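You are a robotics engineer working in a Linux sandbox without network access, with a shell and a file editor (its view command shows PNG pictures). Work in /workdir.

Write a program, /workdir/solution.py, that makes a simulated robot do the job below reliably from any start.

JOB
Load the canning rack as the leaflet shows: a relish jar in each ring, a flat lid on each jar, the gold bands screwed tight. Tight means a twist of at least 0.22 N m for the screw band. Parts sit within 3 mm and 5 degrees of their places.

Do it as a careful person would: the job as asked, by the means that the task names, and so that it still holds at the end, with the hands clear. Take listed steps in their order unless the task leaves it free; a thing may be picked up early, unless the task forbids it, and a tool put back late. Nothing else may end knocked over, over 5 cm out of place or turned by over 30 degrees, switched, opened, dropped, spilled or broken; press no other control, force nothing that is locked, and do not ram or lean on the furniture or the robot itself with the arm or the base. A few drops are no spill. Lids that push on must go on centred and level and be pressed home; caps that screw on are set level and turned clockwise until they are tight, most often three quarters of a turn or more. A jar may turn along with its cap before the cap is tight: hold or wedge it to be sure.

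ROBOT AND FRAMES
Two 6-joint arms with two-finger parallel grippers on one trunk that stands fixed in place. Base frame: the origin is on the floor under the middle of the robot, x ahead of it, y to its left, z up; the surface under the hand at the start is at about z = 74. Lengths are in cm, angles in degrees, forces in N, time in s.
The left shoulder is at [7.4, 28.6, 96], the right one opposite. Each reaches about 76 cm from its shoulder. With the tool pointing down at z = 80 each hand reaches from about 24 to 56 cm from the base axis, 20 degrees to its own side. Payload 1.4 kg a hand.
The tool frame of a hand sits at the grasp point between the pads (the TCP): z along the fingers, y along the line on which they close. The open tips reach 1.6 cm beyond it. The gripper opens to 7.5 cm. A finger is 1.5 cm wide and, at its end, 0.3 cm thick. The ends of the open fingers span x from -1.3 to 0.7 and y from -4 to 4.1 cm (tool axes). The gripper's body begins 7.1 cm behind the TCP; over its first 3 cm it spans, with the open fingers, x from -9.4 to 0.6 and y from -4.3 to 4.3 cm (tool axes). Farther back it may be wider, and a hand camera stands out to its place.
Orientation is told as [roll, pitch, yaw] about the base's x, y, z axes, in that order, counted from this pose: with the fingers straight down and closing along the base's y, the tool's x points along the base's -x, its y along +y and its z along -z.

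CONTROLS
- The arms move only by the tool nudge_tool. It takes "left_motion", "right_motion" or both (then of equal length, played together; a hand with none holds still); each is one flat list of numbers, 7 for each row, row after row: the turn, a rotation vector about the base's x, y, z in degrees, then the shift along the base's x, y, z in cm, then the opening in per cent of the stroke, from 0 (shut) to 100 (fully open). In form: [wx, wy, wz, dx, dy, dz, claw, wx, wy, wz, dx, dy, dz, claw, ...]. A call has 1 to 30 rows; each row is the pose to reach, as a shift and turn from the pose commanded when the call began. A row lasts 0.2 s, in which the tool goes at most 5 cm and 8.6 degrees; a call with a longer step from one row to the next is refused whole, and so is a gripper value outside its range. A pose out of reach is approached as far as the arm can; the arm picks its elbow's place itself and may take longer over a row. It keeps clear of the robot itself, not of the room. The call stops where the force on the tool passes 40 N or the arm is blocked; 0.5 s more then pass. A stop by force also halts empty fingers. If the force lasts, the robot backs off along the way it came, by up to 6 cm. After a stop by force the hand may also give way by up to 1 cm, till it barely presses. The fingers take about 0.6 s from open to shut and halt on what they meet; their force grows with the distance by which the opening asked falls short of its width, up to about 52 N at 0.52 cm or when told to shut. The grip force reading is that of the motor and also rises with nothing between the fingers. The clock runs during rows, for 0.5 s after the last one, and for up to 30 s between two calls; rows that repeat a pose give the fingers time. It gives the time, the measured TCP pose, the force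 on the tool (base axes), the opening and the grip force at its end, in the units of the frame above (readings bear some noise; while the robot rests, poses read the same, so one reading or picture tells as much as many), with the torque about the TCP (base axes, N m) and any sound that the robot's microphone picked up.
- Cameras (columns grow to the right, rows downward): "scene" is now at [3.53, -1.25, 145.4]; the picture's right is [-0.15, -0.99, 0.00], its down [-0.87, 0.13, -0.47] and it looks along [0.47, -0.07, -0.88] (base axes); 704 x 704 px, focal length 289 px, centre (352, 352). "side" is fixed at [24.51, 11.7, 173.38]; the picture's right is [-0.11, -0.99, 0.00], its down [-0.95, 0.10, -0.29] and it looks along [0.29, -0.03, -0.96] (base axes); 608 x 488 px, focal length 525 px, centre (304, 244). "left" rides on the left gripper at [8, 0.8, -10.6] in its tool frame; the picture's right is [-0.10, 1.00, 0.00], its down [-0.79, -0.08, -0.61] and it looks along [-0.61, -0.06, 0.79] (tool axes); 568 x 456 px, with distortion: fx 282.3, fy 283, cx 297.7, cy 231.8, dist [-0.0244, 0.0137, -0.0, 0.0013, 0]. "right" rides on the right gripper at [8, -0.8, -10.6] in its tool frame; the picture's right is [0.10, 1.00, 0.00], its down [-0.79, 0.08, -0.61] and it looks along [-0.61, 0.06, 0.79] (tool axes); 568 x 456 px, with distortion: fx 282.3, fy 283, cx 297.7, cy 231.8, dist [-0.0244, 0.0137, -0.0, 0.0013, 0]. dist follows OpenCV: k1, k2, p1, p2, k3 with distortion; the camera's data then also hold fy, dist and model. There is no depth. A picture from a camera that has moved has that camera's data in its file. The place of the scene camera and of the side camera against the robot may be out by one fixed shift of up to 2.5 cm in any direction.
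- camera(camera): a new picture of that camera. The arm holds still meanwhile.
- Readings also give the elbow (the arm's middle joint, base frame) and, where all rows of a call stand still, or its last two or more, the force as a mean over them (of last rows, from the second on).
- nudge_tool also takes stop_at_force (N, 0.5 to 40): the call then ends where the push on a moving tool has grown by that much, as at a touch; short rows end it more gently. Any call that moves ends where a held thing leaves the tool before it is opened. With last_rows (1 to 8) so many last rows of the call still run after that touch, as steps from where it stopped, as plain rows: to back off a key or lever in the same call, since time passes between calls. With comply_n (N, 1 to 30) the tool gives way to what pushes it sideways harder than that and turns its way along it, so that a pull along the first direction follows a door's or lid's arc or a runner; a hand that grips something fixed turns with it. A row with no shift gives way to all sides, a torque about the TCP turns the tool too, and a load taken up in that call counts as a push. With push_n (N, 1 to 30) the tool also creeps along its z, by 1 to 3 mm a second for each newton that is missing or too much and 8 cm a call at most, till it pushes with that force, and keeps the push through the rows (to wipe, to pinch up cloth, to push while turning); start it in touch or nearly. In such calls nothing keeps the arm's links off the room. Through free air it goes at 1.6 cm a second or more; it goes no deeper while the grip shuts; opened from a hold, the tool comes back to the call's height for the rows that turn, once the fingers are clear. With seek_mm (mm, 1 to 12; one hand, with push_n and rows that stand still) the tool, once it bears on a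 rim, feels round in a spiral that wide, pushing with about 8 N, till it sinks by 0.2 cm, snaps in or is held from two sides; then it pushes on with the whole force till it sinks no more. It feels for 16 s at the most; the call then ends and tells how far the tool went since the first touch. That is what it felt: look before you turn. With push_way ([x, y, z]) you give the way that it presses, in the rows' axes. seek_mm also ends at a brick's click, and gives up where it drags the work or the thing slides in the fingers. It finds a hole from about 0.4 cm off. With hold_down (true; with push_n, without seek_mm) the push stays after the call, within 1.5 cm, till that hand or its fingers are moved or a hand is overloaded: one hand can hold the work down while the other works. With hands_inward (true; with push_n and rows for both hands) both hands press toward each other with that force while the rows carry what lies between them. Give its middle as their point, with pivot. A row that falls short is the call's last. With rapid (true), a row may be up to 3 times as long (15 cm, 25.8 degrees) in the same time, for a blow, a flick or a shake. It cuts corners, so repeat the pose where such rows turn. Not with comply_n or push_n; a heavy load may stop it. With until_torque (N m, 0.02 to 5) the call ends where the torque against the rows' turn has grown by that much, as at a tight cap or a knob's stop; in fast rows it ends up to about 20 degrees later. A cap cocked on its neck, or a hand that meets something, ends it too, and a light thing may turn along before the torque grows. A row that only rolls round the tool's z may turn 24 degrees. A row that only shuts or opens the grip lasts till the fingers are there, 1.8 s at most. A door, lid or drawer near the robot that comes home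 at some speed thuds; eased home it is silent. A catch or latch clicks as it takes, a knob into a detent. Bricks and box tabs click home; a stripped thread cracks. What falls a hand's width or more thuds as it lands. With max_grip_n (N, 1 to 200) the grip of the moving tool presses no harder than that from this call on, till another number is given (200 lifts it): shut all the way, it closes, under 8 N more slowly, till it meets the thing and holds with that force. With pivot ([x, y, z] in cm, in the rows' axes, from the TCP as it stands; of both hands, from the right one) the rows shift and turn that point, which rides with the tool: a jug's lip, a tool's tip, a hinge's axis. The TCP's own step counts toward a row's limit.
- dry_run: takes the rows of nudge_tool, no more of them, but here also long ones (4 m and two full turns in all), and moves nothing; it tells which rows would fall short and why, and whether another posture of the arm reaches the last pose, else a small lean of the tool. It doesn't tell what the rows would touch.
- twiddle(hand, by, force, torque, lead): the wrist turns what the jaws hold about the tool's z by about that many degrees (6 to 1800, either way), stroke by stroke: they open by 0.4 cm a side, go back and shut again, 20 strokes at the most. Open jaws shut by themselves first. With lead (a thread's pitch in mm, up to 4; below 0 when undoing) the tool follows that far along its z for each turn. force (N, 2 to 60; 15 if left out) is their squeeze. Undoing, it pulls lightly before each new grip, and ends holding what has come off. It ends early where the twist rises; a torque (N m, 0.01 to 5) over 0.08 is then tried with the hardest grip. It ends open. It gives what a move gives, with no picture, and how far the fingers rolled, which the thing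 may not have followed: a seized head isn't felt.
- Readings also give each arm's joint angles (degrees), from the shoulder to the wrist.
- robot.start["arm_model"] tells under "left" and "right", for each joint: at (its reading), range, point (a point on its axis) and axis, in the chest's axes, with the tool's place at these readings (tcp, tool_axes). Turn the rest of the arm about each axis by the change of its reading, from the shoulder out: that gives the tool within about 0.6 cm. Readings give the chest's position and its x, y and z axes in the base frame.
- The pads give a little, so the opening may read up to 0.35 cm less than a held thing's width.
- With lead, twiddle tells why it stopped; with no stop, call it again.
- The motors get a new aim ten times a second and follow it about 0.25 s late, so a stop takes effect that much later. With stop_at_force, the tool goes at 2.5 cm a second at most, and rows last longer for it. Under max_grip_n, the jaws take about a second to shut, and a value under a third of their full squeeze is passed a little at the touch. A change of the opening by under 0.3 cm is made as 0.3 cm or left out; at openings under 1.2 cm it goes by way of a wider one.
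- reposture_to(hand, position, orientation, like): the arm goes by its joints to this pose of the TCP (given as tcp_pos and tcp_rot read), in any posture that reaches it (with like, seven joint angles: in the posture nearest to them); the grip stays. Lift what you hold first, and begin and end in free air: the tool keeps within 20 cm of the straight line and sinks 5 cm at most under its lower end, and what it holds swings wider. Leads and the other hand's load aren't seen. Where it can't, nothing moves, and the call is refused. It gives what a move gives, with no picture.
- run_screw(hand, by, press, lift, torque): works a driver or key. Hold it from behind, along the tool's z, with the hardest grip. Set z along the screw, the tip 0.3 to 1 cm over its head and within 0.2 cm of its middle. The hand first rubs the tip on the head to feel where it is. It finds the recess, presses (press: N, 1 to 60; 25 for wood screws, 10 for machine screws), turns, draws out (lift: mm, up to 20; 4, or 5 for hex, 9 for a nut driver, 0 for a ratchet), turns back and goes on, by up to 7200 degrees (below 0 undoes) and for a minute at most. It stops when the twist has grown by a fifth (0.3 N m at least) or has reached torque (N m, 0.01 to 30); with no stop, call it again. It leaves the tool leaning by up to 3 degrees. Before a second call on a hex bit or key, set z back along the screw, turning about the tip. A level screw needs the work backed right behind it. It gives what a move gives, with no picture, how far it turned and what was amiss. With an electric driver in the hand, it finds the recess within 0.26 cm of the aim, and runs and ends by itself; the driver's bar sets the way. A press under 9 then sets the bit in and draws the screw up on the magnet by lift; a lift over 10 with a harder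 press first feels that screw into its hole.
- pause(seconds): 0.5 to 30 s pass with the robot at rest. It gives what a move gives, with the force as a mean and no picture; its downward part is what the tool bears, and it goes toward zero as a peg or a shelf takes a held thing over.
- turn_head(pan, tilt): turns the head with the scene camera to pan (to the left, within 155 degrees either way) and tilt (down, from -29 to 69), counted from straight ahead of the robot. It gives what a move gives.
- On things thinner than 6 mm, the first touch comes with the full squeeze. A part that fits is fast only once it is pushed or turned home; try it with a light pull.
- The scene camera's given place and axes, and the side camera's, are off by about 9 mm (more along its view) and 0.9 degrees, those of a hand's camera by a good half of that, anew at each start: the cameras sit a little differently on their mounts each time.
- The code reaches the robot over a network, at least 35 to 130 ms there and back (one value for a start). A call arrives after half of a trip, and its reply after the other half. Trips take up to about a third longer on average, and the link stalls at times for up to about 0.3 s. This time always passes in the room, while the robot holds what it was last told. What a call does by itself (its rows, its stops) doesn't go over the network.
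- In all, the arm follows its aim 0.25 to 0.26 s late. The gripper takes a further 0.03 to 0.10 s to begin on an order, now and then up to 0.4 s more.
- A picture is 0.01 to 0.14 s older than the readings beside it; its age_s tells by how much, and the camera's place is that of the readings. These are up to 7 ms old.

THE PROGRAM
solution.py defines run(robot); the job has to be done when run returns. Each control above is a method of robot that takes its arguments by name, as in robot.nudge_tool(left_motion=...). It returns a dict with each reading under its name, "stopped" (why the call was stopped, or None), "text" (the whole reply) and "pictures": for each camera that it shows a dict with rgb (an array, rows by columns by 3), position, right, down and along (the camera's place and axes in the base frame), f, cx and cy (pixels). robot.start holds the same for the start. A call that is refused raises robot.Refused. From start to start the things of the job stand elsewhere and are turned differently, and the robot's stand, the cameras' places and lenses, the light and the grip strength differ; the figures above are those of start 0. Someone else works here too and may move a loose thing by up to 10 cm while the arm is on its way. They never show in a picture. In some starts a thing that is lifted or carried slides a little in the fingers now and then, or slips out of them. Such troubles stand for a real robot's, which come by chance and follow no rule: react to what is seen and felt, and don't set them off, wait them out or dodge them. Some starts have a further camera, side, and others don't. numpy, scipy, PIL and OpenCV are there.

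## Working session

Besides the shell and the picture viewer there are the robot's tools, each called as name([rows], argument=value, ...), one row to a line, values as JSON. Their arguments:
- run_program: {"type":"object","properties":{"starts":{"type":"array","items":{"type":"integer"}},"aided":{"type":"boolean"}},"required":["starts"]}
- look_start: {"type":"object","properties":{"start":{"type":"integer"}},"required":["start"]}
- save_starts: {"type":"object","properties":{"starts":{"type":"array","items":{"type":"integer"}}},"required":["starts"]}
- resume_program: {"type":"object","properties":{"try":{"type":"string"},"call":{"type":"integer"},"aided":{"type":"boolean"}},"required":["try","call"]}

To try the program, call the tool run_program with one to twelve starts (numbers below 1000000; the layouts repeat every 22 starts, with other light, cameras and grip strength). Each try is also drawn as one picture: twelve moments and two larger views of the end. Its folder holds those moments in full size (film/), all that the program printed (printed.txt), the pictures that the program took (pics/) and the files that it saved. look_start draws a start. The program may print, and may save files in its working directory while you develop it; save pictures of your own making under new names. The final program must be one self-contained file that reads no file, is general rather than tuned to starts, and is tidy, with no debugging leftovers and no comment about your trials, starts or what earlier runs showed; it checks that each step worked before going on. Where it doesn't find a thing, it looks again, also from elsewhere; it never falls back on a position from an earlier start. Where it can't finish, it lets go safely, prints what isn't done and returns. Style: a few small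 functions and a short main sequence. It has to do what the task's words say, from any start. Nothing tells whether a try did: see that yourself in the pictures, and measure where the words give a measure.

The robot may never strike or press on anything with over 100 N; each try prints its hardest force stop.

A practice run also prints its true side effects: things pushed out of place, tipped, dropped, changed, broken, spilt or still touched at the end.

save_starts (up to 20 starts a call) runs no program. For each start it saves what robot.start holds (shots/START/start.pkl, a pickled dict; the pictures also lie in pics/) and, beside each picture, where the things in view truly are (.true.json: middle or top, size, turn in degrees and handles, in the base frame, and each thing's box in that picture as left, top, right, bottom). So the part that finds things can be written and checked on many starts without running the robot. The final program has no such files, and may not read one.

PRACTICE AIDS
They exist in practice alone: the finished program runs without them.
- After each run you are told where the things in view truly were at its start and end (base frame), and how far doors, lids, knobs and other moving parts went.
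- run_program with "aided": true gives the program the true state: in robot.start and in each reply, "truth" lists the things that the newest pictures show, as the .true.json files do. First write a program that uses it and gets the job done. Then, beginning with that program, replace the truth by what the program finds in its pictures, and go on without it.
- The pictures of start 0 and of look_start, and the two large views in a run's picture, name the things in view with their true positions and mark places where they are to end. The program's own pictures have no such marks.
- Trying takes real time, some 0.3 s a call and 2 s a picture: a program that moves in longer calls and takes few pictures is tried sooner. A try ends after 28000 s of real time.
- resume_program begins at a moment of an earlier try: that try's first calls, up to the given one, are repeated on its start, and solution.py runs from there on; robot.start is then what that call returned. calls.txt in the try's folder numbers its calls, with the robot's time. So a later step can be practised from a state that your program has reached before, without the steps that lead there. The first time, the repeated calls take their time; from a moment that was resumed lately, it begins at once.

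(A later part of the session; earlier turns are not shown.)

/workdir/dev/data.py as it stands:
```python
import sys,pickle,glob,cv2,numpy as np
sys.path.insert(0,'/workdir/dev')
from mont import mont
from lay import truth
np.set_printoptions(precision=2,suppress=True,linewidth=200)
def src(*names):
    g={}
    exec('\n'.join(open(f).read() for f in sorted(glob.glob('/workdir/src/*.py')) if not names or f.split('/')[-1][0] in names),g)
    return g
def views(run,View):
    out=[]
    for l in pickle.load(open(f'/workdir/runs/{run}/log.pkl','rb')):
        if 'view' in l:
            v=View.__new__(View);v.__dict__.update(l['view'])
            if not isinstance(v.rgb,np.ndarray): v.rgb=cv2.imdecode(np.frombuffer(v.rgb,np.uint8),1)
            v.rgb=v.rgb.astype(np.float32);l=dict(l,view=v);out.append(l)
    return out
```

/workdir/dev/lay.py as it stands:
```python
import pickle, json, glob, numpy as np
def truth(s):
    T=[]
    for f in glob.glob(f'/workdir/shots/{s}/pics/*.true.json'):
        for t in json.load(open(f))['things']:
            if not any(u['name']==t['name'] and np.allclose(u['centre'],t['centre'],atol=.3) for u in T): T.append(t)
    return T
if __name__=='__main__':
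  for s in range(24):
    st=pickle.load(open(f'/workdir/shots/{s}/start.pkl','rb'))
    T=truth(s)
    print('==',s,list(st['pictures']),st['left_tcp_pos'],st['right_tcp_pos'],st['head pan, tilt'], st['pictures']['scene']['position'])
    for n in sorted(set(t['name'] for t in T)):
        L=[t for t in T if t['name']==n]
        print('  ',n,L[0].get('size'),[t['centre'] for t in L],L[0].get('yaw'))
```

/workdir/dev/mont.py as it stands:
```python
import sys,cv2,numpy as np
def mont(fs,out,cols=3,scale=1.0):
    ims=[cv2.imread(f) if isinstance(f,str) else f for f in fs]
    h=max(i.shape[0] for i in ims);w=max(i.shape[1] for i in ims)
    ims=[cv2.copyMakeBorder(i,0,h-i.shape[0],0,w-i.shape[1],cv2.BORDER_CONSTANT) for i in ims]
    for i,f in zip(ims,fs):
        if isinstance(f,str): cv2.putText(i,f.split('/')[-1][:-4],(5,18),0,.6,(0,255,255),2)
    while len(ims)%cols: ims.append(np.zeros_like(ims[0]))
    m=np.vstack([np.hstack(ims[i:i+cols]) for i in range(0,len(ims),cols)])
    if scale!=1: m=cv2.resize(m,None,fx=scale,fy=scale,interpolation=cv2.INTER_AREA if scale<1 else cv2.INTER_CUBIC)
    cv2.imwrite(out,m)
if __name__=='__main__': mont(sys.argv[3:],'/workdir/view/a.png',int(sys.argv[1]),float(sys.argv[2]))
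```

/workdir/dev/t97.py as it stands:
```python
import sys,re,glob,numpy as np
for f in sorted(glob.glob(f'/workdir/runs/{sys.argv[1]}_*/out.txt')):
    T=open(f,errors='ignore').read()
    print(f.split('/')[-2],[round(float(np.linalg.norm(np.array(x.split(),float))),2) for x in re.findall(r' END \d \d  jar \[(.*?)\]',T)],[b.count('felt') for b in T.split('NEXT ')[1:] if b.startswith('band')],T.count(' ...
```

run_program(starts=[232,233,234,235,236,237,238,239,240,241,242,243], aided=false)

```text
start 232: the program ran to its end; ended at 1413 s after 671 calls; force stops 0; side effects: none; picture: runs/052_start232/film.png
truly, at the start (base frame, cm): canning rack middle [44.3, 4.9, 76.6], turned 58.0 degrees; relish jar middle [61.5, 34.8, 77.9], turned 116.0 degrees; flat lid middle [25.9, -3.5, 76.4], turned -135.0 degrees; relish jar middle [53.8, 30.8, 77.9], turned -46.0 degrees; flat lid middle [19.8, -9.6, 76.4], turned -135.0 degrees; relish jar middle [58.9, 21.1, 77.9], turned -83.0 degrees; flat lid middle [31.8, -9.5, 76.4], turned -135.0 degrees; relish jar middle [80.3, 13.3, 77.9], turned -71.0 degrees; flat lid middle [25.7, -15.6, 76.4], turned -135.0 degrees; screw band middle [39.4, -16.6, 74.7], turned -137.0 degrees; screw band middle [30.6, -27.5, 74.7], turned -80.0 degrees; screw band middle [52.2, -21.6, 74.7], turned -44.0 degrees; screw band middle [56.3, -32.7, 74.7], turned -115.0 degrees; peg board middle [25.8, -9.6, 75.1], turned -135.0 degrees; white pizza box lid flap middle [18.1, -27.9, 74.1], turned to 0.0 degrees (shut 90.0, open 0.0); white pizza box lid middle [10.6, -35.4, 74.1], turned to 0.0 degrees (shut 90.0, open 0.0)
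truly, at the end (base frame, cm): canning rack middle [43.8, 4.5, 76.6], turned 69.0 degrees; relish jar middle [41.0, 10.6, 78.7], turned -166.0 degrees; flat lid middle [46.4, -1.6, 82.6], turned 56.0 degrees; relish jar middle [50.0, 7.2, 78.7], turned 47.0 degrees; flat lid middle [37.5, 1.9, 82.6], turned 121.0 degrees; relish jar middle [46.4, -1.6, 78.7], turned 57.0 degrees; flat lid middle [50.0, 7.3, 82.6], turned 54.0 degrees; relish jar middle [37.5, 1.9, 78.7], turned 82.0 degrees; flat lid middle [41.0, 10.6, 82.6], turned 154.0 degrees; screw band middle [50.0, 7.2, 82.2], turned -27.0 degrees; screw band middle [37.5, 1.9, 82.2], turned -173.0 degrees; screw band middle [46.4, -1.6, 82.2], turned 51.0 degrees; screw band middle [41.0, 10.6, 82.2], turned 16.0 degrees; white pizza box lid flap middle [18.1, -27.9, 74.1], turned to 0.0 degrees (shut 90.0, open 0.0); white pizza box right lid wing middle [17.9, -42.3, 74.1], turned to 0.0 degrees (shut 90.0, open 0.0); white pizza box lid middle [10.6, -35.4, 74.1], turned to 0.0 degrees (shut 90.0, open 0.0)
truly, parts that move: white pizza box lid flap turns from 90 (shut) to 0 (open) degrees: 0 at the start, 0 to 0 on the way, 0 at the end; white pizza box lid turns from 90 (shut) to 0 (open) degrees: 0 at the start, 0 to 0 on the way, 0 at the end; white pizza box right lid wing turns from 90 (shut) to 0 (open) degrees: 0 at the start, 0 to 0 on the way, 0 at the end; white pizza box left lid wing turns from 90 (shut) to 0 (open) degrees: 0 at the start, 0 to 0 on the way, 0 at the end

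start 233: the program ran to its end; ended at 1260 s after 589 calls; force stops 0; side effects: none; picture: runs/052_start233/film.png
truly, at the start (base frame, cm): canning rack middle [37.3, 7.5, 76.6], turned -3.0 degrees; relish jar middle [33.6, 42.1, 77.9], turned -47.0 degrees; flat lid middle [25.0, -11.2, 76.4], turned -97.0 degrees; relish jar middle [35.4, 26.9, 77.9], turned 15.0 degrees; flat lid middle [23.9, -19.7, 76.4], turned -97.0 degrees; relish jar middle [44.4, 25.9, 77.9], turned -9.0 degrees; flat lid middle [33.3, -12.2, 76.4], turned -97.0 degrees; relish jar middle [53.5, 30.3, 77.9], turned -89.0 degrees; flat lid middle [32.2, -20.7, 76.4], turned -97.0 degrees; screw band middle [46.7, -10.7, 74.7], turned -89.0 degrees; screw band middle [56.9, -3.9, 74.7], turned -152.0 degrees; screw band middle [62.7, -19.0, 74.7], turned 149.0 degrees; screw band middle [48.9, -21.2, 74.7], turned 138.0 degrees; peg board middle [28.6, -16.0, 75.1], turned -97.0 degrees; white pizza box lid flap middle [37.5, -31.9, 74.1], turned to 0.0 degrees (shut 90.0, open 0.0); white pizza box left lid wing middle [27.4, -42.2, 74.1], turned to 0.0 degrees (shut 90.0, open 0.0)
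truly, at the end (base frame, cm): canning rack middle [37.3, 7.5, 76.6], turned -3.0 degrees; relish jar middle [42.3, 12.0, 78.7], turned -3.0 degrees; flat lid middle [32.3, 3.0, 82.6], turned 92.0 degrees; relish jar middle [32.8, 12.4, 78.7], turned 124.0 degrees; flat lid middle [32.8, 12.4, 82.6], turned 164.0 degrees; relish jar middle [32.3, 3.0, 78.7], turned 42.0 degrees; flat lid middle [42.2, 12.0, 82.6], turned 156.0 degrees; relish jar middle [41.9, 2.5, 78.7], turned 66.0 degrees; flat lid middle [41.9, 2.5, 82.6], turned 172.0 degrees; screw band middle [41.9, 2.5, 82.2], turned 85.0 degrees; screw band middle [42.3, 12.0, 82.2], turned -18.0 degrees; screw band middle [32.3, 3.0, 82.2], turned -90.0 degrees; screw band middle [32.8, 12.4, 82.2], turned -89.0 degrees; white pizza box left lid wing middle [27.4, -42.2, 74.1], turned to 0.0 degrees (shut 90.0, open 0.0); white pizza box lid flap middle [37.5, -31.9, 74.1], turned to 0.0 degrees (shut 90.0, open 0.0); white pizza box lid middle [37.5, -42.5, 74.1], turned to 0.0 degrees (shut 90.0, open 0.0)
truly, parts that move: white pizza box lid flap turns from 90 (shut) to 0 (open) degrees: 0 at the start, 0 to 0 on the way, 0 at the end; white pizza box left lid wing turns from 90 (shut) to 0 (open) degrees: 0 at the start, 0 to 0 on the way, 0 at the end; white pizza box lid turns from 90 (shut) to 0 (open) degrees: 0 at the start, 0 to 0 on the way, 0 at the end; white pizza box right lid wing turns from 90 (shut) to 0 (open) degrees: 0 at the start, 0 to 0 on the way, 0 at the end

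start 234: the program ran to its end; ended at 1971 s after 687 calls; force stops 0; side effects: none; picture: runs/052_start234/film.png
truly, at the start (base frame, cm): canning rack middle [53.3, 5.5, 76.6], turned -90.0 degrees; relish jar middle [32.0, 10.2, 77.9], turned 21.0 degrees; flat lid middle [28.7, -17.4, 76.4], turned -80.0 degrees; relish jar middle [36.6, 34.3, 77.9], turned 100.0 degrees; flat lid middle [30.2, -25.8, 76.4], turned -80.0 degrees; relish jar middle [50.9, 35.8, 77.9], turned -11.0 degrees; flat lid middle [37.0, -15.9, 76.4], turned -80.0 degrees; relish jar middle [54.3, 23.6, 77.9], turned 87.0 degrees; flat lid middle [38.5, -24.3, 76.4], turned -80.0 degrees; screw band middle [47.8, -11.2, 74.7], turned -97.0 degrees; screw band middle [34.9, -4.5, 74.7], turned 26.0 degrees; screw band middle [59.4, -30.3, 74.7], turned -46.0 degrees; screw band middle [49.3, -23.3, 74.7], turned -12.0 degrees; peg board middle [33.6, -20.8, 75.1], turned -80.0 degrees; white pizza box lid flap middle [42.5, -36.9, 74.1], turned to 0.0 degrees (shut 90.0, open 0.0); white pizza box left lid wing middle [32.4, -47.2, 74.1], turned to 0.0 degrees (shut 90.0, open 0.0)
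truly, at the end (base frame, cm): canning rack middle [48.4, 7.4, 76.6], turned -87.0 degrees; relish jar middle [44.1, 2.3, 78.7], turned 26.0 degrees; flat lid middle [54.8, -14.8, 74.2], turned 160.0 degrees; relish jar middle [53.1, 12.4, 78.7], turned 75.0 degrees; flat lid middle [30.2, -25.8, 76.4], turned -80.0 degrees; relish jar middle [43.6, 11.9, 78.7], turned -30.0 degrees; flat lid middle [56.6, 22.6, 74.2], turned -56.0 degrees; relish jar middle [53.8, 1.8, 79.6], turned 95.0 degrees; flat lid middle [51.4, -10.9, 75.1], turned -80.0 degrees; screw band middle [47.5, -11.4, 74.7], turned -98.0 degrees; screw band middle [34.9, -4.5, 74.7], turned 26.0 degrees; screw band middle [59.4, -30.3, 74.7], turned -46.0 degrees; screw band middle [49.3, -23.3, 74.7], turned -12.0 degrees; peg board middle [33.6, -20.8, 75.1], turned -80.0 degrees; white pizza box left lid wing middle [32.4, -47.2, 74.1], turned to 0.0 degrees (shut 90.0, open 0.0); white pizza box lid flap middle [42.5, -36.9, 74.1], turned to 0.0 degrees (shut 90.0, open 0.0)
truly, parts that move: white pizza box lid flap turns from 90 (shut) to 0 (open) degrees: 0 at the start, 0 to 0 on the way, 0 at the end; white pizza box left lid wing turns from 90 (shut) to 0 (open) degrees: 0 at the start, 0 to 0 on the way, 0 at the end; white pizza box right lid wing turns from 90 (shut) to 0 (open) degrees: 0 at the start, 0 to 0 on the way, 0 at the end; white pizza box lid turns from 90 (shut) to 0 (open) degrees: 0 at the start, 0 to 0 on the way, 0 at the end
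the left arm stopped: stopped in row 19 (left hand): the held thing left the tool; the commanded pose is now the measured one
the jar is not where it should be
the jar is not where it should be
the jar is not where it should be
the jar is not where it should be
the right arm stopped: stopped in row 16 (right hand): the held thing left the tool; the commanded pose is now the measured one
the jar is not where it should be
the jar is not where it should be
the jar is not where it should be
the jar is not where it should be
the jar is not where it was
the jar is not where it was
no loose jar is to be seen
no loose jar is to be seen
the jar is not where it was
the jar is not where it was
no loose jar is to be seen
the jar is not where it should be
the jar is not where it was
no loose jar is to be seen
not done in ring 1: lid, band, tightening, last check
not done in ring 2: lid, band, tightening, last check
not done in ring 3: jar, lid, band, tightening, last check
not done in ring 4: lid, band, tightening, last check

start 235: the program ran to its end; ended at 1796 s after 852 calls; force stops 0; side effects: none; picture: runs/052_start235/film.png
truly, at the start (base frame, cm): canning rack middle [44.5, -5.8, 76.6], turned 135.0 degrees; relish jar middle [48.8, 15.0, 77.9], turned -169.0 degrees; flat lid middle [28.5, -15.7, 76.4], turned -139.0 degrees; relish jar middle [63.0, 9.3, 77.9], turned -37.0 degrees; flat lid middle [22.1, -21.4, 76.4], turned -139.0 degrees; relish jar middle [71.3, -5.4, 77.9], turned -28.0 degrees; flat lid middle [34.1, -22.0, 76.4], turned -139.0 degrees; relish jar middle [73.5, 15.6, 77.9], turned 18.0 degrees; flat lid middle [27.6, -27.7, 76.4], turned -139.0 degrees; screw band middle [40.3, -29.7, 74.7], turned 32.0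 degrees; screw band middle [35.3, -37.5, 74.7], turned 152.0 degrees; screw band middle [50.9, -26.8, 74.7], turned -45.0 degrees; screw band middle [46.8, -38.9, 74.7], turned 131.0 degrees; peg board middle [28.1, -21.7, 75.1], turned -139.0 degrees; white pizza box lid flap middle [18.1, -35.0, 74.1], turned to 0.0 degrees (shut 90.0, open 0.0); white pizza box right lid wing middle [17.9, -49.4, 74.1], turned to 0.0 degrees (shut 90.0, open 0.0)
truly, at the end (base frame, cm): canning rack middle [44.9, -5.2, 76.6], turned 135.0 degrees; relish jar middle [51.7, -5.1, 78.7], turned -5.0 degrees; flat lid middle [45.0, 1.6, 82.6], turned 71.0 degrees; relish jar middle [45.0, 1.6, 78.7], turned 85.0 degrees; flat lid middle [38.0, -5.2, 82.6], turned 111.0 degrees; relish jar middle [44.7, -11.9, 78.7], turned 174.0 degrees; flat lid middle [51.7, -5.2, 82.6], turned 87.0 degrees; relish jar middle [37.9, -5.2, 78.7], turned 58.0 degrees; flat lid middle [44.7, -11.9, 82.6], turned 1.0 degrees; screw band middle [45.0, 1.6, 82.2], turned 166.0 degrees; screw band middle [51.7, -5.1, 82.2], turned -32.0 degrees; screw band middle [37.9, -5.2, 82.2], turned 108.0 degrees; screw band middle [44.7, -11.9, 82.2], turned -31.0 degrees; white pizza box lid flap middle [18.1, -35.0, 74.1], turned to 0.0 degrees (shut 90.0, open 0.0); peg board middle [28.1, -21.7, 75.1], turned -139.0 degrees; white pizza box lid middle [10.6, -42.5, 74.1], turned to 0.0 degrees (shut 90.0, open 0.0)
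truly, parts that move: white pizza box lid flap turns from 90 (shut) to 0 (open) degrees: 0 at the start, 0 to 0 on the way, 0 at the end; white pizza box right lid wing turns from 90 (shut) to 0 (open) degrees: 0 at the start, 0 to 0 on the way, 0 at the end; white pizza box lid turns from 90 (shut) to 0 (open) degrees: 0 at the start, 0 to 0 on the way, 0 at the end; white pizza box left lid wing turns from 90 (shut) to 0 (open) degrees: 0 at the start, 0 to 0 on the way, 0 at the end
the right arm stopped: out of reach
the left arm stopped: out of reach
the lid does not lie on its jar

start 236: the program ran to its end; ended at 1496 s after 692 calls; force stops 0; side effects: none; picture: runs/052_start236/film.png
truly, at the start (base frame, cm): canning rack middle [55.6, -2.4, 76.6], turned -59.0 degrees; relish jar middle [64.5, 19.5, 77.9], turned 166.0 degrees; flat lid middle [29.8, -4.5, 76.4], turned -138.0 degrees; relish jar middle [76.6, 7.7, 77.9], turned 174.0 degrees; flat lid middle [23.4, -10.2, 76.4], turned -138.0 degrees; relish jar middle [78.7, 18.8, 77.9], turned 58.0 degrees; flat lid middle [35.4, -10.7, 76.4], turned -138.0 degrees; relish jar middle [57.4, 28.0, 77.9], turned 166.0 degrees; flat lid middle [29.0, -16.5, 76.4], turned -138.0 degrees; screw band middle [38.3, -39.3, 74.7], turned -28.0 degrees; screw band middle [36.5, -26.3, 74.7], turned -104.0 degrees; screw band middle [50.7, -26.5, 74.7], turned 43.0 degrees; screw band middle [43.8, -19.4, 74.7], turned -46.0 degrees; white pizza box lid flap middle [21.6, -31.4, 74.1], turned to 0.0 degrees (shut 90.0, open 0.0); peg board middle [29.4, -10.5, 75.1], turned -138.0 degrees; white pizza box lid middle [14.1, -38.9, 74.1], turned to 0.0 degrees (shut 90.0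, open 0.0)
truly, at the end (base frame, cm): canning rack middle [55.9, -3.0, 76.6], turned -61.0 degrees; relish jar middle [57.7, 3.5, 78.7], turned -5.0 degrees; flat lid middle [53.9, -9.5, 82.6], turned 104.0 degrees; relish jar middle [49.3, -1.1, 78.7], turned -15.0 degrees; flat lid middle [49.4, -1.2, 82.6], turned 172.0 degrees; relish jar middle [53.9, -9.6, 78.7], turned -150.0 degrees; flat lid middle [62.4, -4.8, 82.6], turned 82.0 degrees; relish jar middle [62.4, -4.8, 78.7], turned -63.0 degrees; flat lid middle [57.7, 3.4, 82.6], turned 162.0 degrees; screw band middle [57.7, 3.5, 82.2], turned -142.0 degrees; screw band middle [53.9, -9.6, 82.2], turned 81.0 degrees; screw band middle [49.3, -1.1, 82.2], turned -61.0 degrees; screw band middle [62.4, -4.8, 82.2], turned 103.0 degrees; white pizza box lid flap middle [21.6, -31.4, 74.1], turned to 0.0 degrees (shut 90.0, open 0.0); white pizza box lid middle [14.1, -38.9, 74.1], turned to 0.0 degrees (shut 90.0, open 0.0); white pizza box right lid wing middle [21.4, -45.8, 74.1], turned to 0.0 degrees (shut 90.0, open 0.0)
truly, parts that move: white pizza box lid flap turns from 90 (shut) to 0 (open) degrees: 0 at the start, 0 to 0 on the way, 0 at the end; white pizza box lid turns from 90 (shut) to 0 (open) degrees: 0 at the start, 0 to 0 on the way, 0 at the end; white pizza box right lid wing turns from 90 (shut) to 0 (open) degrees: 0 at the start, 0 to 0 on the way, 0 at the end; white pizza box left lid wing turns from 90 (shut) to 0 (open) degrees: 0 at the start, 0 to 0 on the way, 0 at the end

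start 237: the program ran to its end; ended at 1527 s after 708 calls; force stops 0; side effects: none; picture: runs/052_start237/film.png
truly, at the start (base frame, cm): canning rack middle [48.4, 1.1, 76.6], turned -135.0 degrees; relish jar middle [50.0, 24.1, 77.9], turned 87.0 degrees; flat lid middle [25.0, -4.1, 76.4], turned -135.0 degrees; relish jar middle [60.5, 27.9, 77.9], turned -68.0 degrees; flat lid middle [18.9, -10.2, 76.4], turned -135.0 degrees; relish jar middle [72.1, 3.7, 77.9], turned -169.0 degrees; flat lid middle [30.9, -10.1, 76.4], turned -135.0 degrees; relish jar middle [61.8, 14.7, 77.9], turned -38.0 degrees; flat lid middle [24.8, -16.2, 76.4], turned -135.0 degrees; screw band middle [34.6, -21.0, 74.7], turned -145.0 degrees; screw band middle [50.7, -20.3, 74.7], turned -9.0 degrees; screw band middle [44.0, -27.5, 74.7], turned -177.0 degrees; screw band middle [33.5, -32.3, 74.7], turned -33.0 degrees; peg board middle [24.9, -10.2, 75.1], turned -135.0 degrees; white pizza box lid flap middle [18.1, -27.9, 74.1], turned to 0.0 degrees (shut 90.0, open 0.0); white pizza box lid middle [10.6, -35.4, 74.1], turned to 0.0 degrees (shut 90.0, open 0.0)
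truly, at the end (base frame, cm): canning rack middle [48.9, 1.2, 76.6], turned -132.0 degrees; relish jar middle [49.3, -5.5, 78.7], turned -167.0 degrees; flat lid middle [49.3, -5.4, 82.6], turned 15.0 degrees; relish jar middle [55.7, 1.7, 78.7], turned 117.0 degrees; flat lid middle [42.1, 0.8, 82.6], turned 158.0 degrees; relish jar middle [42.0, 0.8, 78.7], turned 19.0 degrees; flat lid middle [55.8, 1.7, 82.6], turned 148.0 degrees; relish jar middle [48.5, 8.1, 78.7], turned 164.0 degrees; flat lid middle [48.5, 8.1, 82.6], turned -172.0 degrees; screw band middle [55.7, 1.7, 82.2], turned 53.0 degrees; screw band middle [48.5, 8.1, 82.2], turned -141.0 degrees; screw band middle [49.3, -5.5, 82.2], turned -58.0 degrees; screw band middle [42.0, 0.8, 82.2], turned -157.0 degrees; white pizza box lid flap middle [18.1, -27.9, 74.1], turned to 0.0 degrees (shut 90.0, open 0.0); white pizza box right lid wing middle [17.9, -42.3, 74.1], turned to 0.0 degrees (shut 90.0, open 0.0); white pizza box lid middle [10.6, -35.4, 74.1], turned to 0.0 degrees (shut 90.0, open 0.0)
truly, parts that move: white pizza box lid flap turns from 90 (shut) to 0 (open) degrees: 0 at the start, 0 to 0 on the way, 0 at the end; white pizza box lid turns from 90 (shut) to 0 (open) degrees: 0 at the start, 0 to 0 on the way, 0 at the end; white pizza box right lid wing turns from 90 (shut) to 0 (open) degrees: 0 at the start, 0 to 0 on the way, 0 at the end

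start 238: the program ran to its end; ended at 1565 s after 724 calls; force stops 0; side effects: none; picture: runs/052_start238/film.png
truly, at the start (base frame, cm): canning rack middle [49.6, 16.7, 76.6], turned -87.0 degrees; relish jar middle [31.0, 26.5, 77.9], turned -123.0 degrees; flat lid middle [32.7, -19.9, 76.4], turned -79.0 degrees; relish jar middle [39.4, 36.8, 77.9], turned -6.0 degrees; flat lid middle [34.3, -28.3, 76.4], turned -79.0 degrees; relish jar middle [28.2, 13.7, 77.9], turned 64.0 degrees; flat lid middle [41.0, -18.3, 76.4], turned -79.0 degrees; relish jar middle [62.2, 36.1, 77.9], turned -139.0 degrees; flat lid middle [42.6, -26.7, 76.4], turned -79.0 degrees; screw band middle [59.1, -3.7, 74.7], turned -56.0 degrees; screw band middle [29.5, 1.9, 74.7], turned 51.0 degrees; screw band middle [63.2, -22.0, 74.7], turned -151.0 degrees; screw band middle [54.5, -23.9, 74.7], turned -3.0 degrees; peg board middle [37.7, -23.3, 75.1], turned -79.0 degrees; white pizza box lid flap middle [42.5, -36.9, 74.1], turned to 0.0 degrees (shut 90.0, open 0.0); white pizza box left lid wing middle [32.4, -47.2, 74.1], turned to 0.0 degrees (shut 90.0, open 0.0)
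truly, at the end (base frame, cm): canning rack middle [49.9, 17.7, 76.6], turned -88.0 degrees; relish jar middle [45.0, 22.3, 78.7], turned -37.0 degrees; flat lid middle [54.9, 13.1, 82.6], turned -122.0 degrees; relish jar middle [54.9, 13.1, 78.7], turned 158.0 degrees; flat lid middle [45.0, 22.3, 82.6], turned 156.0 degrees; relish jar middle [54.5, 22.6, 78.7], turned -61.0 degrees; flat lid middle [54.6, 22.5, 82.6], turned -137.0 degrees; relish jar middle [45.2, 12.8, 78.7], turned 42.0 degrees; flat lid middle [45.2, 12.8, 82.6], turned -149.0 degrees; screw band middle [54.5, 22.6, 82.2], turned 122.0 degrees; screw band middle [54.9, 13.1, 82.2], turned -131.0 degrees; screw band middle [45.2, 12.8, 82.2], turned 55.0 degrees; screw band middle [45.0, 22.3, 82.2], turned 125.0 degrees; white pizza box left lid wing middle [32.4, -47.2, 74.1], turned to 0.0 degrees (shut 90.0, open 0.0); peg board middle [37.7, -23.3, 75.1], turned -79.0 degrees; white pizza box lid flap middle [42.5, -36.9, 74.1], turned to 0.0 degrees (shut 90.0, open 0.0)
truly, parts that move: white pizza box lid flap turns from 90 (shut) to 0 (open) degrees: 0 at the start, 0 to 0 on the way, 0 at the end; white pizza box left lid wing turns from 90 (shut) to 0 (open) degrees: 0 at the start, 0 to 0 on the way, 0 at the end; white pizza box lid turns from 90 (shut) to 0 (open) degrees: 0 at the start, 0 to 0 on the way, 0 at the end; white pizza box right lid wing turns from 90 (shut) to 0 (open) degrees: 0 at the start, 0 to 0 on the way, 0 at the end

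start 239: the program ran to its end; ended at 1512 s after 697 calls; force stops 0; side effects: none; picture: runs/052_start239/film.png
truly, at the start (base frame, cm): canning rack middle [48.1, -5.4, 76.6], turned -136.0 degrees; relish jar middle [71.5, 14.8, 77.9], turned -1.0 degrees; flat lid middle [27.8, -12.1, 76.4], turned -148.0 degrees; relish jar middle [61.5, 22.4, 77.9], turned 25.0 degrees; flat lid middle [20.4, -16.6, 76.4], turned -148.0 degrees; relish jar middle [63.5, 3.8, 77.9], turned -120.0 degrees; flat lid middle [32.2, -19.2, 76.4], turned -148.0 degrees; relish jar middle [50.1, 15.9, 77.9], turned 136.0 degrees; flat lid middle [24.9, -23.8, 76.4], turned -148.0 degrees; screw band middle [40.1, 9.8, 74.7], turned 65.0 degrees; screw band middle [48.2, -43.7, 74.7], turned -30.0 degrees; screw band middle [40.8, -25.8, 74.7], turned 1.0 degrees; screw band middle [38.8, -39.2, 74.7], turned 26.0 degrees; peg board middle [26.3, -17.9, 75.1], turned -148.0 degrees; white pizza box lid flap middle [18.1, -35.0, 74.1], turned to 0.0 degrees (shut 90.0, open 0.0); white pizza box lid middle [10.6, -42.5, 74.1], turned to 0.0 degrees (shut 90.0, open 0.0)
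truly, at the end (base frame, cm): canning rack middle [48.1, -4.8, 76.6], turned -133.0 degrees; relish jar middle [48.3, -11.6, 78.7], turned 114.0 degrees; flat lid middle [47.9, 2.1, 82.6], turned 52.0 degrees; relish jar middle [47.8, 2.1, 78.7], turned 76.0 degrees; flat lid middle [41.2, -4.9, 82.6], turned 172.0 degrees; relish jar middle [41.3, -4.9, 78.7], turned 55.0 degrees; flat lid middle [54.8, -4.5, 82.6], turned 54.0 degrees; relish jar middle [54.8, -4.5, 78.7], turned -41.0 degrees; flat lid middle [48.3, -11.5, 82.6], turned -10.0 degrees; screw band middle [54.8, -4.5, 82.2], turned -173.0 degrees; screw band middle [41.3, -4.9, 82.2], turned -166.0 degrees; screw band middle [47.8, 2.1, 82.2], turned 108.0 degrees; screw band middle [48.3, -11.6, 82.2], turned -179.0 degrees; white pizza box lid flap middle [18.1, -35.0, 74.1], turned to 0.0 degrees (shut 90.0, open 0.0); white pizza box lid middle [10.6, -42.5, 74.1], turned to 0.0 degrees (shut 90.0, open 0.0); peg board middle [26.3, -17.9, 75.1], turned -148.0 degrees
truly, parts that move: white pizza box lid flap turns from 90 (shut) to 0 (open) degrees: 0 at the start, 0 to 0 on the way, 0 at the end; white pizza box lid turns from 90 (shut) to 0 (open) degrees: 0 at the start, 0 to 0 on the way, 0 at the end; white pizza box right lid wing turns from 90 (shut) to 0 (open) degrees: 0 at the start, 0 to 0 on the way, 0 at the end

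start 240: the program ran to its end; ended at 1681 s after 760 calls; force stops 0; side effects: none; picture: runs/052_start240/film.png
truly, at the start (base frame, cm): canning rack middle [55.5, 8.1, 76.6], turned -135.0 degrees; relish jar middle [44.8, 19.9, 77.9], turned -127.0 degrees; flat lid middle [29.7, 2.0, 76.4], turned -113.0 degrees; relish jar middle [75.2, 15.7, 77.9], turned -52.0 degrees; flat lid middle [26.3, -5.9, 76.4], turned -113.0 degrees; relish jar middle [66.8, 27.6, 77.9], turned 75.0 degrees; flat lid middle [37.4, -1.3, 76.4], turned -113.0 degrees; relish jar middle [53.6, 30.1, 77.9], turned 58.0 degrees; flat lid middle [34.0, -9.2, 76.4], turned -113.0 degrees; screw band middle [68.8, -3.4, 74.7], turned 138.0 degrees; screw band middle [44.5, -33.6, 74.7], turned 39.0 degrees; screw band middle [52.7, -15.3, 74.7], turned -138.0 degrees; screw band middle [40.5, -18.2, 74.7], turned -42.0 degrees; peg board middle [31.8, -3.6, 75.1], turned -113.0 degrees; white pizza box lid flap middle [25.1, -20.8, 74.1], turned to 0.0 degrees (shut 90.0, open 0.0); white pizza box left lid wing middle [10.7, -21.0, 74.1], turned to 0.0 degrees (shut 90.0, open 0.0)
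truly, at the end (base frame, cm): canning rack middle [55.6, 7.4, 76.6], turned -135.0 degrees; relish jar middle [62.4, 7.6, 78.7], turned 78.0 degrees; flat lid middle [55.4, 0.5, 82.6], turned -163.0 degrees; relish jar middle [48.7, 7.4, 78.7], turned 47.0 degrees; flat lid middle [48.7, 7.3, 82.6], turned 168.0 degrees; relish jar middle [55.7, 14.1, 78.7], turned 142.0 degrees; flat lid middle [55.7, 14.1, 82.6], turned 96.0 degrees; relish jar middle [55.5, 0.5, 78.7], turned -151.0 degrees; flat lid middle [62.5, 7.5, 82.6], turned -145.0 degrees; screw band middle [48.7, 7.4, 82.2], turned -66.0 degrees; screw band middle [55.5, 0.5, 82.2], turned -100.0 degrees; screw band middle [55.7, 14.1, 82.2], turned -14.0 degrees; screw band middle [62.4, 7.6, 82.2], turned -162.0 degrees; white pizza box right lid wing middle [25.0, -35.2, 74.1], turned to 0.0 degrees (shut 90.0, open 0.0); white pizza box lid middle [17.6, -28.3, 74.1], turned to 0.0 degrees (shut 90.0, open 0.0); white pizza box right back ear middle [17.6, -44.0, 74.1], turned to 0.0 degrees (shut 90.0, open 0.0)
truly, parts that move: white pizza box lid flap turns from 90 (shut) to 0 (open) degrees: 0 at the start, 0 to 0 on the way, 0 at the end; white pizza box left lid wing turns from 90 (shut) to 0 (open) degrees: 0 at the start, 0 to 0 on the way, 0 at the end; white pizza box right lid wing turns from 90 (shut) to 0 (open) degrees: 0 at the start, 0 to 0 on the way, 0 at the end; white pizza box lid turns from 90 (shut) to 0 (open) degrees: 0 at the start, 0 to 0 on the way, 0 at the end; white pizza box right back ear turns from 90 (shut) to 0 (open) degrees: 0 at the start, 0 to 0 on the way, 0 at the end

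start 241: the program ran to its end; ended at 1769 s after 770 calls; force stops 0; side effects: none; picture: runs/052_start241/film.png
truly, at the start (base frame, cm): canning rack middle [30.9, 18.3, 76.6], turned -9.0 degrees; relish jar middle [26.6, 48.9, 77.9], turned 133.0 degrees; flat lid middle [23.8, -1.2, 76.4], turned -87.0 degrees; relish jar middle [49.3, 52.7, 77.9], turned 11.0 degrees; flat lid middle [24.3, -9.7, 76.4], turned -87.0 degrees; relish jar middle [50.0, 41.9, 77.9], turned -26.0 degrees; flat lid middle [32.2, -0.7, 76.4], turned -87.0 degrees; relish jar middle [38.2, 53.8, 77.9], turned 62.0 degrees; flat lid middle [32.7, -9.2, 76.4], turned -87.0 degrees; screw band middle [50.4, 9.6, 74.7], turned -179.0 degrees; screw band middle [46.8, -2.1, 74.7], turned -65.0 degrees; screw band middle [46.0, -11.0, 74.7], turned 88.0 degrees; screw band middle [66.0, -2.7, 74.7], turned 15.0 degrees; peg board middle [28.3, -5.2, 75.1], turned -87.0 degrees; white pizza box lid flap middle [37.5, -21.9, 74.1], turned to 0.0 degrees (shut 90.0, open 0.0); white pizza box left lid wing middle [27.4, -32.2, 74.1], turned to 0.0 degrees (shut 90.0, open 0.0)
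truly, at the end (base frame, cm): canning rack middle [30.6, 18.5, 76.6], turned -10.0 degrees; relish jar middle [26.8, 24.2, 78.7], turned -55.0 degrees; flat lid middle [34.4, 12.8, 82.6], turned -150.0 degrees; relish jar middle [24.8, 14.7, 78.7], turned -45.0 degrees; flat lid middle [24.8, 14.7, 82.6], turned 180.0 degrees; relish jar middle [36.2, 22.4, 78.7], turned 39.0 degrees; flat lid middle [26.9, 24.2, 82.6], turned -141.0 degrees; relish jar middle [34.4, 12.9, 78.7], turned 32.0 degrees; flat lid middle [36.1, 22.3, 82.6], turned 131.0 degrees; screw band middle [26.8, 24.2, 82.2], turned 105.0 degrees; screw band middle [36.2, 22.4, 82.2], turned 39.0 degrees; screw band middle [24.8, 14.7, 82.2], turned -145.0 degrees; screw band middle [34.4, 12.9, 82.2], turned 165.0 degrees; white pizza box left lid wing middle [27.4, -32.2, 74.1], turned to 0.0 degrees (shut 90.0, open 0.0); white pizza box left back ear middle [26.5, -43.6, 74.1], turned to 0.0 degrees (shut 90.0, open 0.0); white pizza box lid middle [37.5, -32.5, 74.1], turned to 0.0 degrees (shut 90.0, open 0.0)
truly, parts that move: white pizza box lid flap turns from 90 (shut) to 0 (open) degrees: 0 at the start, 0 to 0 on the way, 0 at the end; white pizza box left lid wing turns from 90 (shut) to 0 (open) degrees: 0 at the start, 0 to 0 on the way, 0 at the end; white pizza box left back ear turns from 90 (shut) to 0 (open) degrees: 0 at the start, 0 to 0 on the way, 0 at the end; white pizza box lid turns from 90 (shut) to 0 (open) degrees: 0 at the start, 0 to 0 on the way, 0 at the end; white pizza box right lid wing turns from 90 (shut) to 0 (open) degrees: 0 at the start, 0 to 0 on the way, 0 at the end
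the lid has slid under the band

start 242: the program ran to its end; ended at 1618 s after 744 calls; force stops 0; side effects: none; picture: runs/052_start242/film.png
truly, at the start (base frame, cm): canning rack middle [57.5, 0.4, 76.6], turned -138.0 degrees; relish jar middle [54.5, 22.4, 77.9], turned 130.0 degrees; flat lid middle [29.4, -5.8, 76.4], turned -131.0 degrees; relish jar middle [65.8, 25.9, 77.9], turned 83.0 degrees; flat lid middle [23.8, -12.3, 76.4], turned -131.0 degrees; relish jar middle [38.2, 7.5, 77.9], turned -98.0 degrees; flat lid middle [35.7, -11.3, 76.4], turned -131.0 degrees; relish jar middle [76.9, 13.0, 77.9], turned -154.0 degrees; flat lid middle [30.1, -17.8, 76.4], turned -131.0 degrees; screw band middle [48.0, -18.1, 74.7], turned 134.0 degrees; screw band middle [33.1, -27.4, 74.7], turned -138.0 degrees; screw band middle [55.4, -31.4, 74.7], turned -160.0 degrees; screw band middle [41.8, -33.6, 74.7], turned 142.0 degrees; peg board middle [29.7, -11.8, 75.1], turned -131.0 degrees; white pizza box lid flap middle [21.6, -31.4, 74.1], turned to 0.0 degrees (shut 90.0, open 0.0); white pizza box lid middle [14.1, -38.9, 74.1], turned to 0.0 degrees (shut 90.0, open 0.0)
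truly, at the end (base frame, cm): canning rack middle [58.2, 1.1, 76.6], turned -135.0 degrees; relish jar middle [58.4, 7.8, 78.7], turned -48.0 degrees; flat lid middle [58.3, -5.7, 82.6], turned 114.0 degrees; relish jar middle [58.2, -5.7, 78.7], turned -142.0 degrees; flat lid middle [58.4, 7.8, 82.6], turned -168.0 degrees; relish jar middle [65.2, 0.9, 78.7], turned 90.0 degrees; flat lid middle [65.2, 0.9, 82.6], turned 140.0 degrees; relish jar middle [51.4, 1.1, 78.7], turned 11.0 degrees; flat lid middle [51.4, 1.0, 82.6], turned 149.0 degrees; screw band middle [58.4, 7.8, 82.2], turned -12.0 degrees; screw band middle [51.4, 1.1, 82.2], turned 76.0 degrees; screw band middle [65.2, 0.9, 82.2], turned 49.0 degrees; screw band middle [58.2, -5.7, 82.2], turned -14.0 degrees; white pizza box lid flap middle [21.6, -31.4, 74.1], turned to 0.0 degrees (shut 90.0, open 0.0); white pizza box lid middle [14.1, -38.9, 74.1], turned to 0.0 degrees (shut 90.0, open 0.0); white pizza box right lid wing middle [21.4, -45.8, 74.1], turned to 0.0 degrees (shut 90.0, open 0.0)
truly, parts that move: white pizza box lid flap turns from 90 (shut) to 0 (open) degrees: 0 at the start, 0 to 0 on the way, 0 at the end; white pizza box lid turns from 90 (shut) to 0 (open) degrees: 0 at the start, 0 to 0 on the way, 0 at the end; white pizza box right lid wing turns from 90 (shut) to 0 (open) degrees: 0 at the start, 0 to 0 on the way, 0 at the end; white pizza box left lid wing turns from 90 (shut) to 0 (open) degrees: 0 at the start, 0 to 0 on the way, 0 at the end

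start 243: the program ran to its end; ended at 1339 s after 606 calls; force stops 0; side effects: none; picture: runs/052_start243/film.png
truly, at the start (base frame, cm): canning rack middle [39.0, 12.0, 76.6], turned -88.0 degrees; relish jar middle [42.5, 43.0, 77.9], turned 112.0 degrees; flat lid middle [25.9, -9.6, 76.4], turned -101.0 degrees; relish jar middle [54.9, 44.2, 77.9], turned -173.0 degrees; flat lid middle [24.3, -18.1, 76.4], turned -101.0 degrees; relish jar middle [32.6, 30.0, 77.9], turned 137.0 degrees; flat lid middle [34.1, -11.1, 76.4], turned -101.0 degrees; relish jar middle [53.8, 31.5, 77.9], turned 34.0 degrees; flat lid middle [32.5, -19.6, 76.4], turned -101.0 degrees; screw band middle [43.0, -9.0, 74.7], turned -90.0 degrees; screw band middle [46.6, -17.3, 74.7], turned -85.0 degrees; screw band middle [54.9, -6.8, 74.7], turned 86.0 degrees; screw band middle [63.6, -14.1, 74.7], turned 141.0 degrees; white pizza box lid middle [37.5, -42.5, 74.1], turned to 0.0 degrees (shut 90.0, open 0.0); white pizza box back wall middle [37.5, -53.6, 74.1], turned to -0.0 degrees (shut 90.0, open 0.0); white pizza box left lid wing middle [27.4, -42.2, 74.1], turned to 0.0 degrees (shut 90.0, open 0.0)
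truly, at the end (base frame, cm): canning rack middle [39.0, 11.9, 76.6], turned -88.0 degrees; relish jar middle [43.7, 16.9, 78.7], turned 155.0 degrees; flat lid middle [43.7, 16.9, 82.6], turned 165.0 degrees; relish jar middle [34.3, 7.1, 78.7], turned -166.0 degrees; flat lid middle [44.0, 7.3, 82.6], turned -175.0 degrees; relish jar middle [43.9, 7.3, 78.7], turned -71.0 degrees; flat lid middle [34.3, 7.1, 82.6], turned 130.0 degrees; relish jar middle [34.0, 16.5, 78.7], turned 140.0 degrees; flat lid middle [33.9, 16.5, 82.6], turned 154.0 degrees; screw band middle [43.9, 7.3, 82.2], turned 65.0 degrees; screw band middle [43.7, 16.9, 82.2], turned 76.0 degrees; screw band middle [34.3, 7.1, 82.2], turned -136.0 degrees; screw band middle [34.0, 16.5, 82.2], turned -80.0 degrees; white pizza box left lid wing middle [27.4, -42.2, 74.1], turned to 0.0 degrees (shut 90.0, open 0.0); white pizza box lid flap middle [37.5, -31.9, 74.1], turned to 0.0 degrees (shut 90.0, open 0.0); white pizza box lid middle [37.5, -42.5, 74.1], turned to 0.0 degrees (shut 90.0, open 0.0)
truly, parts that move: white pizza box lid turns from 90 (shut) to 0 (open) degrees: 0 at the start, 0 to 0 on the way, 0 at the end; white pizza box back wall turns from 90 (shut) to 0 (open) degrees: -0 at the start, -0 to -0 on the way, -0 at the end; white pizza box left lid wing turns from 90 (shut) to 0 (open) degrees: 0 at the start, 0 to 0 on the way, 0 at the end; white pizza box lid flap turns from 90 (shut) to 0 (open) degrees: 0 at the start, 0 to 0 on the way, 0 at the end; white pizza box right lid wing turns from 90 (shut) to 0 (open) degrees: 0 at the start, 0 to 0 on the way, 0 at the end
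```

```bash
cd /workdir; python3 dev/t97.py 052 2>&1 | cut -c1-200 | head -30; ls runs/052_start234 runs/052_start234/pics | head -40; cat dev/ov.py | head -40; head -5 runs/052_start234/calls.txt | cut -c1-300
```

```text
runs/052_start234:
calls.txt
film
film.png
pics
printed.txt
solution.py

runs/052_start234/pics:
000_left.json
000_left.png
000_right.json
000_right.png
000_scene.json
000_scene.png
000_side.json
000_side.png
005_scene.json
005_scene.png
008_left.json
008_left.png
010_left.json
010_left.png
013_left.json
013_left.png
015_left.json
015_left.png
018_left.json
018_left.png
022_right.json
022_right.png
024_right.json
024_right.png
027_right.json
027_right.png
029_right.json
029_right.png
032_right.json
032_right.png
036_scene.json
from data import *
globals().update(src())
def draw(v,kind,b,half=80,k=2.4,txt='',dots=True):
    u=v.project(b+UP*(4 if kind=='jar' else .5)).astype(int);im=cv2.copyMakeBorder(v.rgb[...,::-1],half,half,half,half,0)[max(u[1],0):u[1]+2*half,max(u[0],0):u[0]+2*half]
    im=cv2.resize(np.clip(im*1.2,0,255).astype(np.uint8),None,fx=k,fy=k,interpolation=cv2.INTER_CUBIC)
    for st in OUTLINES[kind]*dots:
        for p in (astride(v,st,b[None],0)[0][0]-u+half+.5)*k: cv2.circle(im,tuple(p.astype(int)),1,(255,255,0),-1)
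    cv2.putText(im,txt,(3,14),0,.5,(0,255,255),1)
    return im
if __name__=='__main__':
    ims=[];full=False
    for a in sys.argv[1:]:
        if a=='full': full=True
        elif '_' in a: L=views(a,View)
        else:
            l=L[int(a)];v=l['view']
            if full or not l['fits']:
                im=np.clip(v.rgb[...,::-1]*1.1,0,255).astype(np.uint8);im=cv2.resize(im,None,fx=.8*568/im.shape[1],fy=.8*568/im.shape[1],interpolation=cv2.INTER_AREA);cv2.putText(im,f"{a} {l['tag']}",(3,14),0,.5,(0,255,255),1);ims.append(im)
            else:
                for f in l['fits']: ims.append(draw(v,f[0],f[4],txt=f"{a} {l['tag']} {f[5]:.2f}"))
    mont(ims,'/workdir/view/a.png',4)
1 2.6 s nudge_tool
2 5.3 s nudge_tool
3 6.4 s turn_head
4 6.5 s camera
5 11.7 s nudge_tool
```

View /workdir/runs/052_start234/film.png

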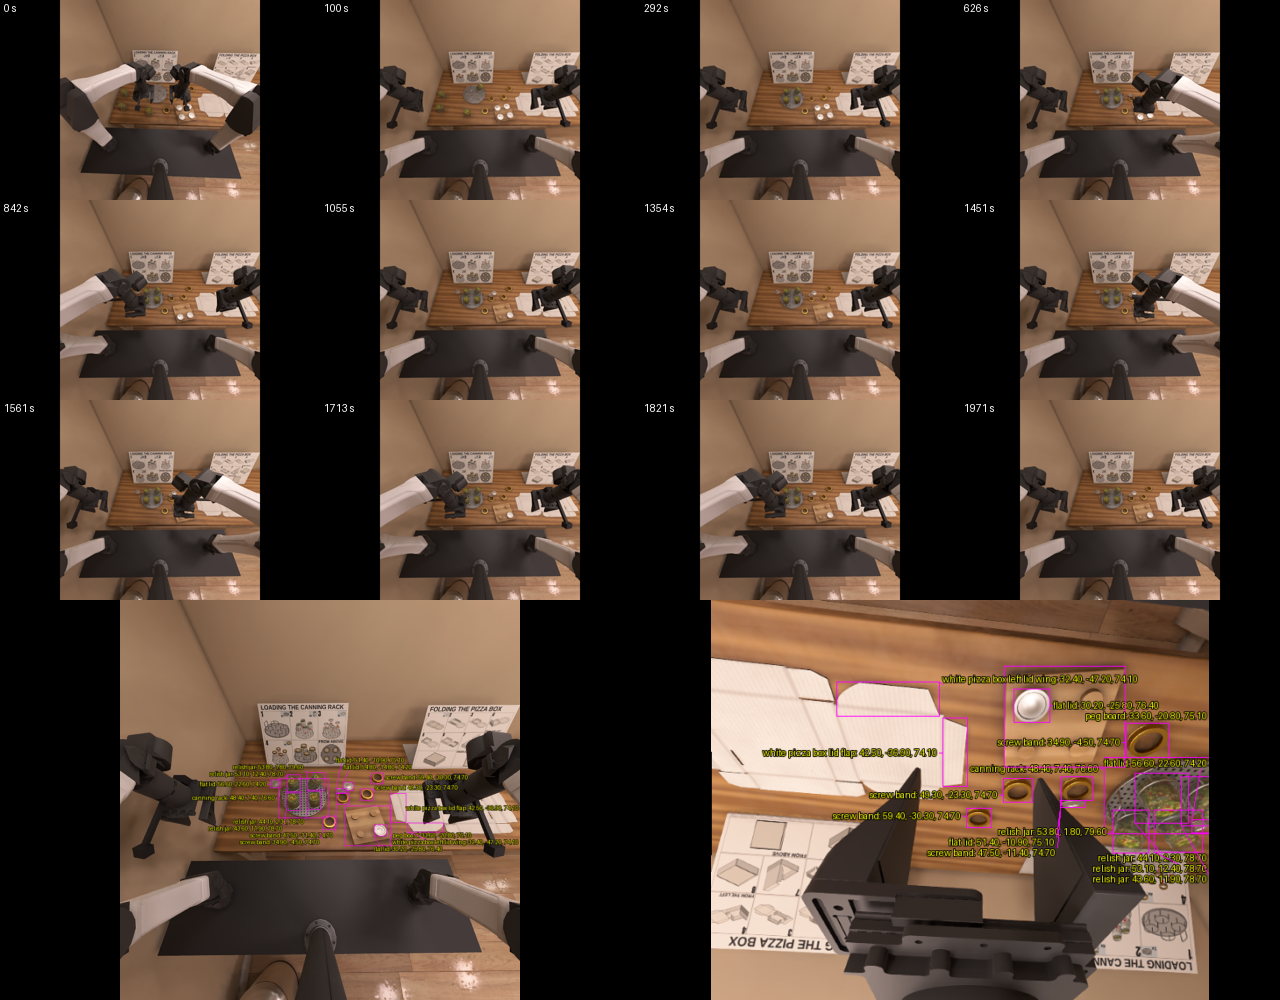

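```bash
cd /workdir; ls runs/052_start234/pics/*.png | sed 's/.*\///; s/.png//' | tr '\n' ' ' | cut -c1-2200; echo; awk '{printf "%s:%s ", $1,$2} ' runs/052_start234/calls.txt | cut -c1-1500; cat dev/t97.py | head -30; grep -n "def mont" -A8 dev/data.py
```

```text
000_left 000_right 000_scene 000_side 005_scene 008_left 010_left 013_left 015_left 018_left 022_right 024_right 027_right 029_right 032_right 036_scene 037_scene 041_left 044_left 059_left 062_left 064_scene 068_left 071_left 079_left 092_left 094_left 100_left 111_left 114_left 119_left 129_left 141_left 146_left 148_left 157_left 171_left 173_left 175_scene 179_left 181_left 190_left 204_left 206_left 208_scene 212_right 214_right 220_right 234_left 236_left 238_scene 241_right 243_right 252_right 264_left 266_left 268_scene 270_scene 273_scene 277_left 279_left 289_left 303_left 305_left 307_scene 309_scene 312_scene 316_left 318_left 328_left 341_left 343_left 345_scene 347_scene 350_scene 353_right 355_right 362_right 376_left 378_left 380_scene 382_scene 385_scene 388_left 390_left 392_left 395_left 398_left 406_left 408_scene 411_left 413_left 420_left 422_scene 425_right 427_right 434_left 436_scene 438_scene 441_scene 444_left 446_left 448_left 450_left 452_left 454_left 457_right 460_left 464_right 467_left 470_right 473_left 476_right 478_right 480_scene 482_left 489_left 491_scene 493_scene 496_scene 499_left 501_left 503_left 505_left 507_left 509_left 512_right 515_left 518_right 522_left 525_right 528_left 531_right 533_right 535_scene 537_left 544_left 546_scene 548_scene 551_scene 554_left 556_left 558_left 561_left 563_left 570_left 572_scene 575_right 577_right 584_left 586_scene 588_scene 591_scene 594_left 596_left 598_left 600_left 602_left 604_left 607_right 610_left 613_right 616_left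 619_right 623_left 626_right 628_right 630_scene 632_left 639_left 641_scene 643_scene 646_scene 649_left 651_left 653_left 656_left 660_left 667_left 669_scene 672_left 674_left 681_left 683_scene 685_scene 688_scene 691_left 693_left 695_left 697_left 699_left 701_left 704_right 707_left 710_right 713_left 716_right 719_left 723_right 725_right 727_scene 729_left 

1:2.6 2:5.3 3:6.4 4:6.5 5:11.7 6:11.8 7:15.2 8:15.3 9:18.3 10:18.4 11:21.8 12:21.9 13:24.7 14:24.8 15:29.3 16:33.8 17:33.9 18:37.1 19:37.2 20:40.2 21:40.3 22:43.7 23:43.8 24:46.6 25:46.7 26:51.6 27:53.8 28:53.9 29:55.0 30:71.4 31:75.2 32:75.3 33:79.0 34:79.0 35:81.9 36:83.0 37:84.8 38:86.4 39:90.6 40:91.6 41:92.7 42:94.3 43:95.5 44:100.1 45:104.1 46:104.2 47:106.2 48:106.3 49:110.4 50:110.5 51:132.4 52:135.4 53:135.5 54:142.6 55:142.7 56:146.1 57:147.1 58:148.9 59:150.5 60:155.7 61:156.7 62:156.8 63:162.1 64:163.1 65:164.1 66:165.1 67:168.0 68:169.2 69:171.7 70:177.8 71:181.6 72:181.7 73:187.8 74:187.9 75:191.6 76:193.5 77:195.1 78:199.0 79:199.1 80:204.3 81:205.3 82:206.3 83:209.2 84:210.4 85:212.8 86:216.8 87:221.0 88:221.1 89:228.6 90:228.7 91:232.0 92:233.9 93:235.5 94:240.0 95:240.1 96:245.9 97:247.0 98:249.8 99:251.0 100:253.4 101:258.8 102:261.5 103:261.6 104:264.1 105:266.8 106:267.8 107:269.6 108:273.3 109:274.3 110:275.7 111:276.9 112:279.4 113:282.3 114:282.4 115:286.1 116:292.0 117:296.9 118:297.1 119:306.7 120:306.8 121:309.8 122:310.9 123:311.9 124:312.9 125:315.5 126:317.2 127:321.8 128:321.9 129:324.3 130:325.4 131:326.6 132:333.7 133:335.3 134:336.9 135:338.6 136:339.8 137:342.2 138:346.1 139:350.1 140:350.2 141:352.2 142:352.3 143:356.5 144:356.6 145:378.7 146:382.8 147:382.9 148:388.5 149:388.6 150:392.0 151:393.0 152:394.0 153:395.0 154:397.6 155:399.3 156:404.2 157:404.3 158:407.0 159:408.1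 160:409.4 161:417.4 162:419.1 163:420.7 164:422.3 165:424.0 166:4
import sys,re,glob,numpy as np
for f in sorted(glob.glob(f'/workdir/runs/{sys.argv[1]}_*/out.txt')):
    T=open(f,errors='ignore').read()
    print(f.split('/')[-2],[round(float(np.linalg.norm(np.array(x.split(),float))),2) for x in re.findall(r' END \d \d  jar \[(.*?)\]',T)],[b.count('felt') for b in T.split('NEXT ')[1:] if b.startswith('band')],T.count('SLIDE'))
```

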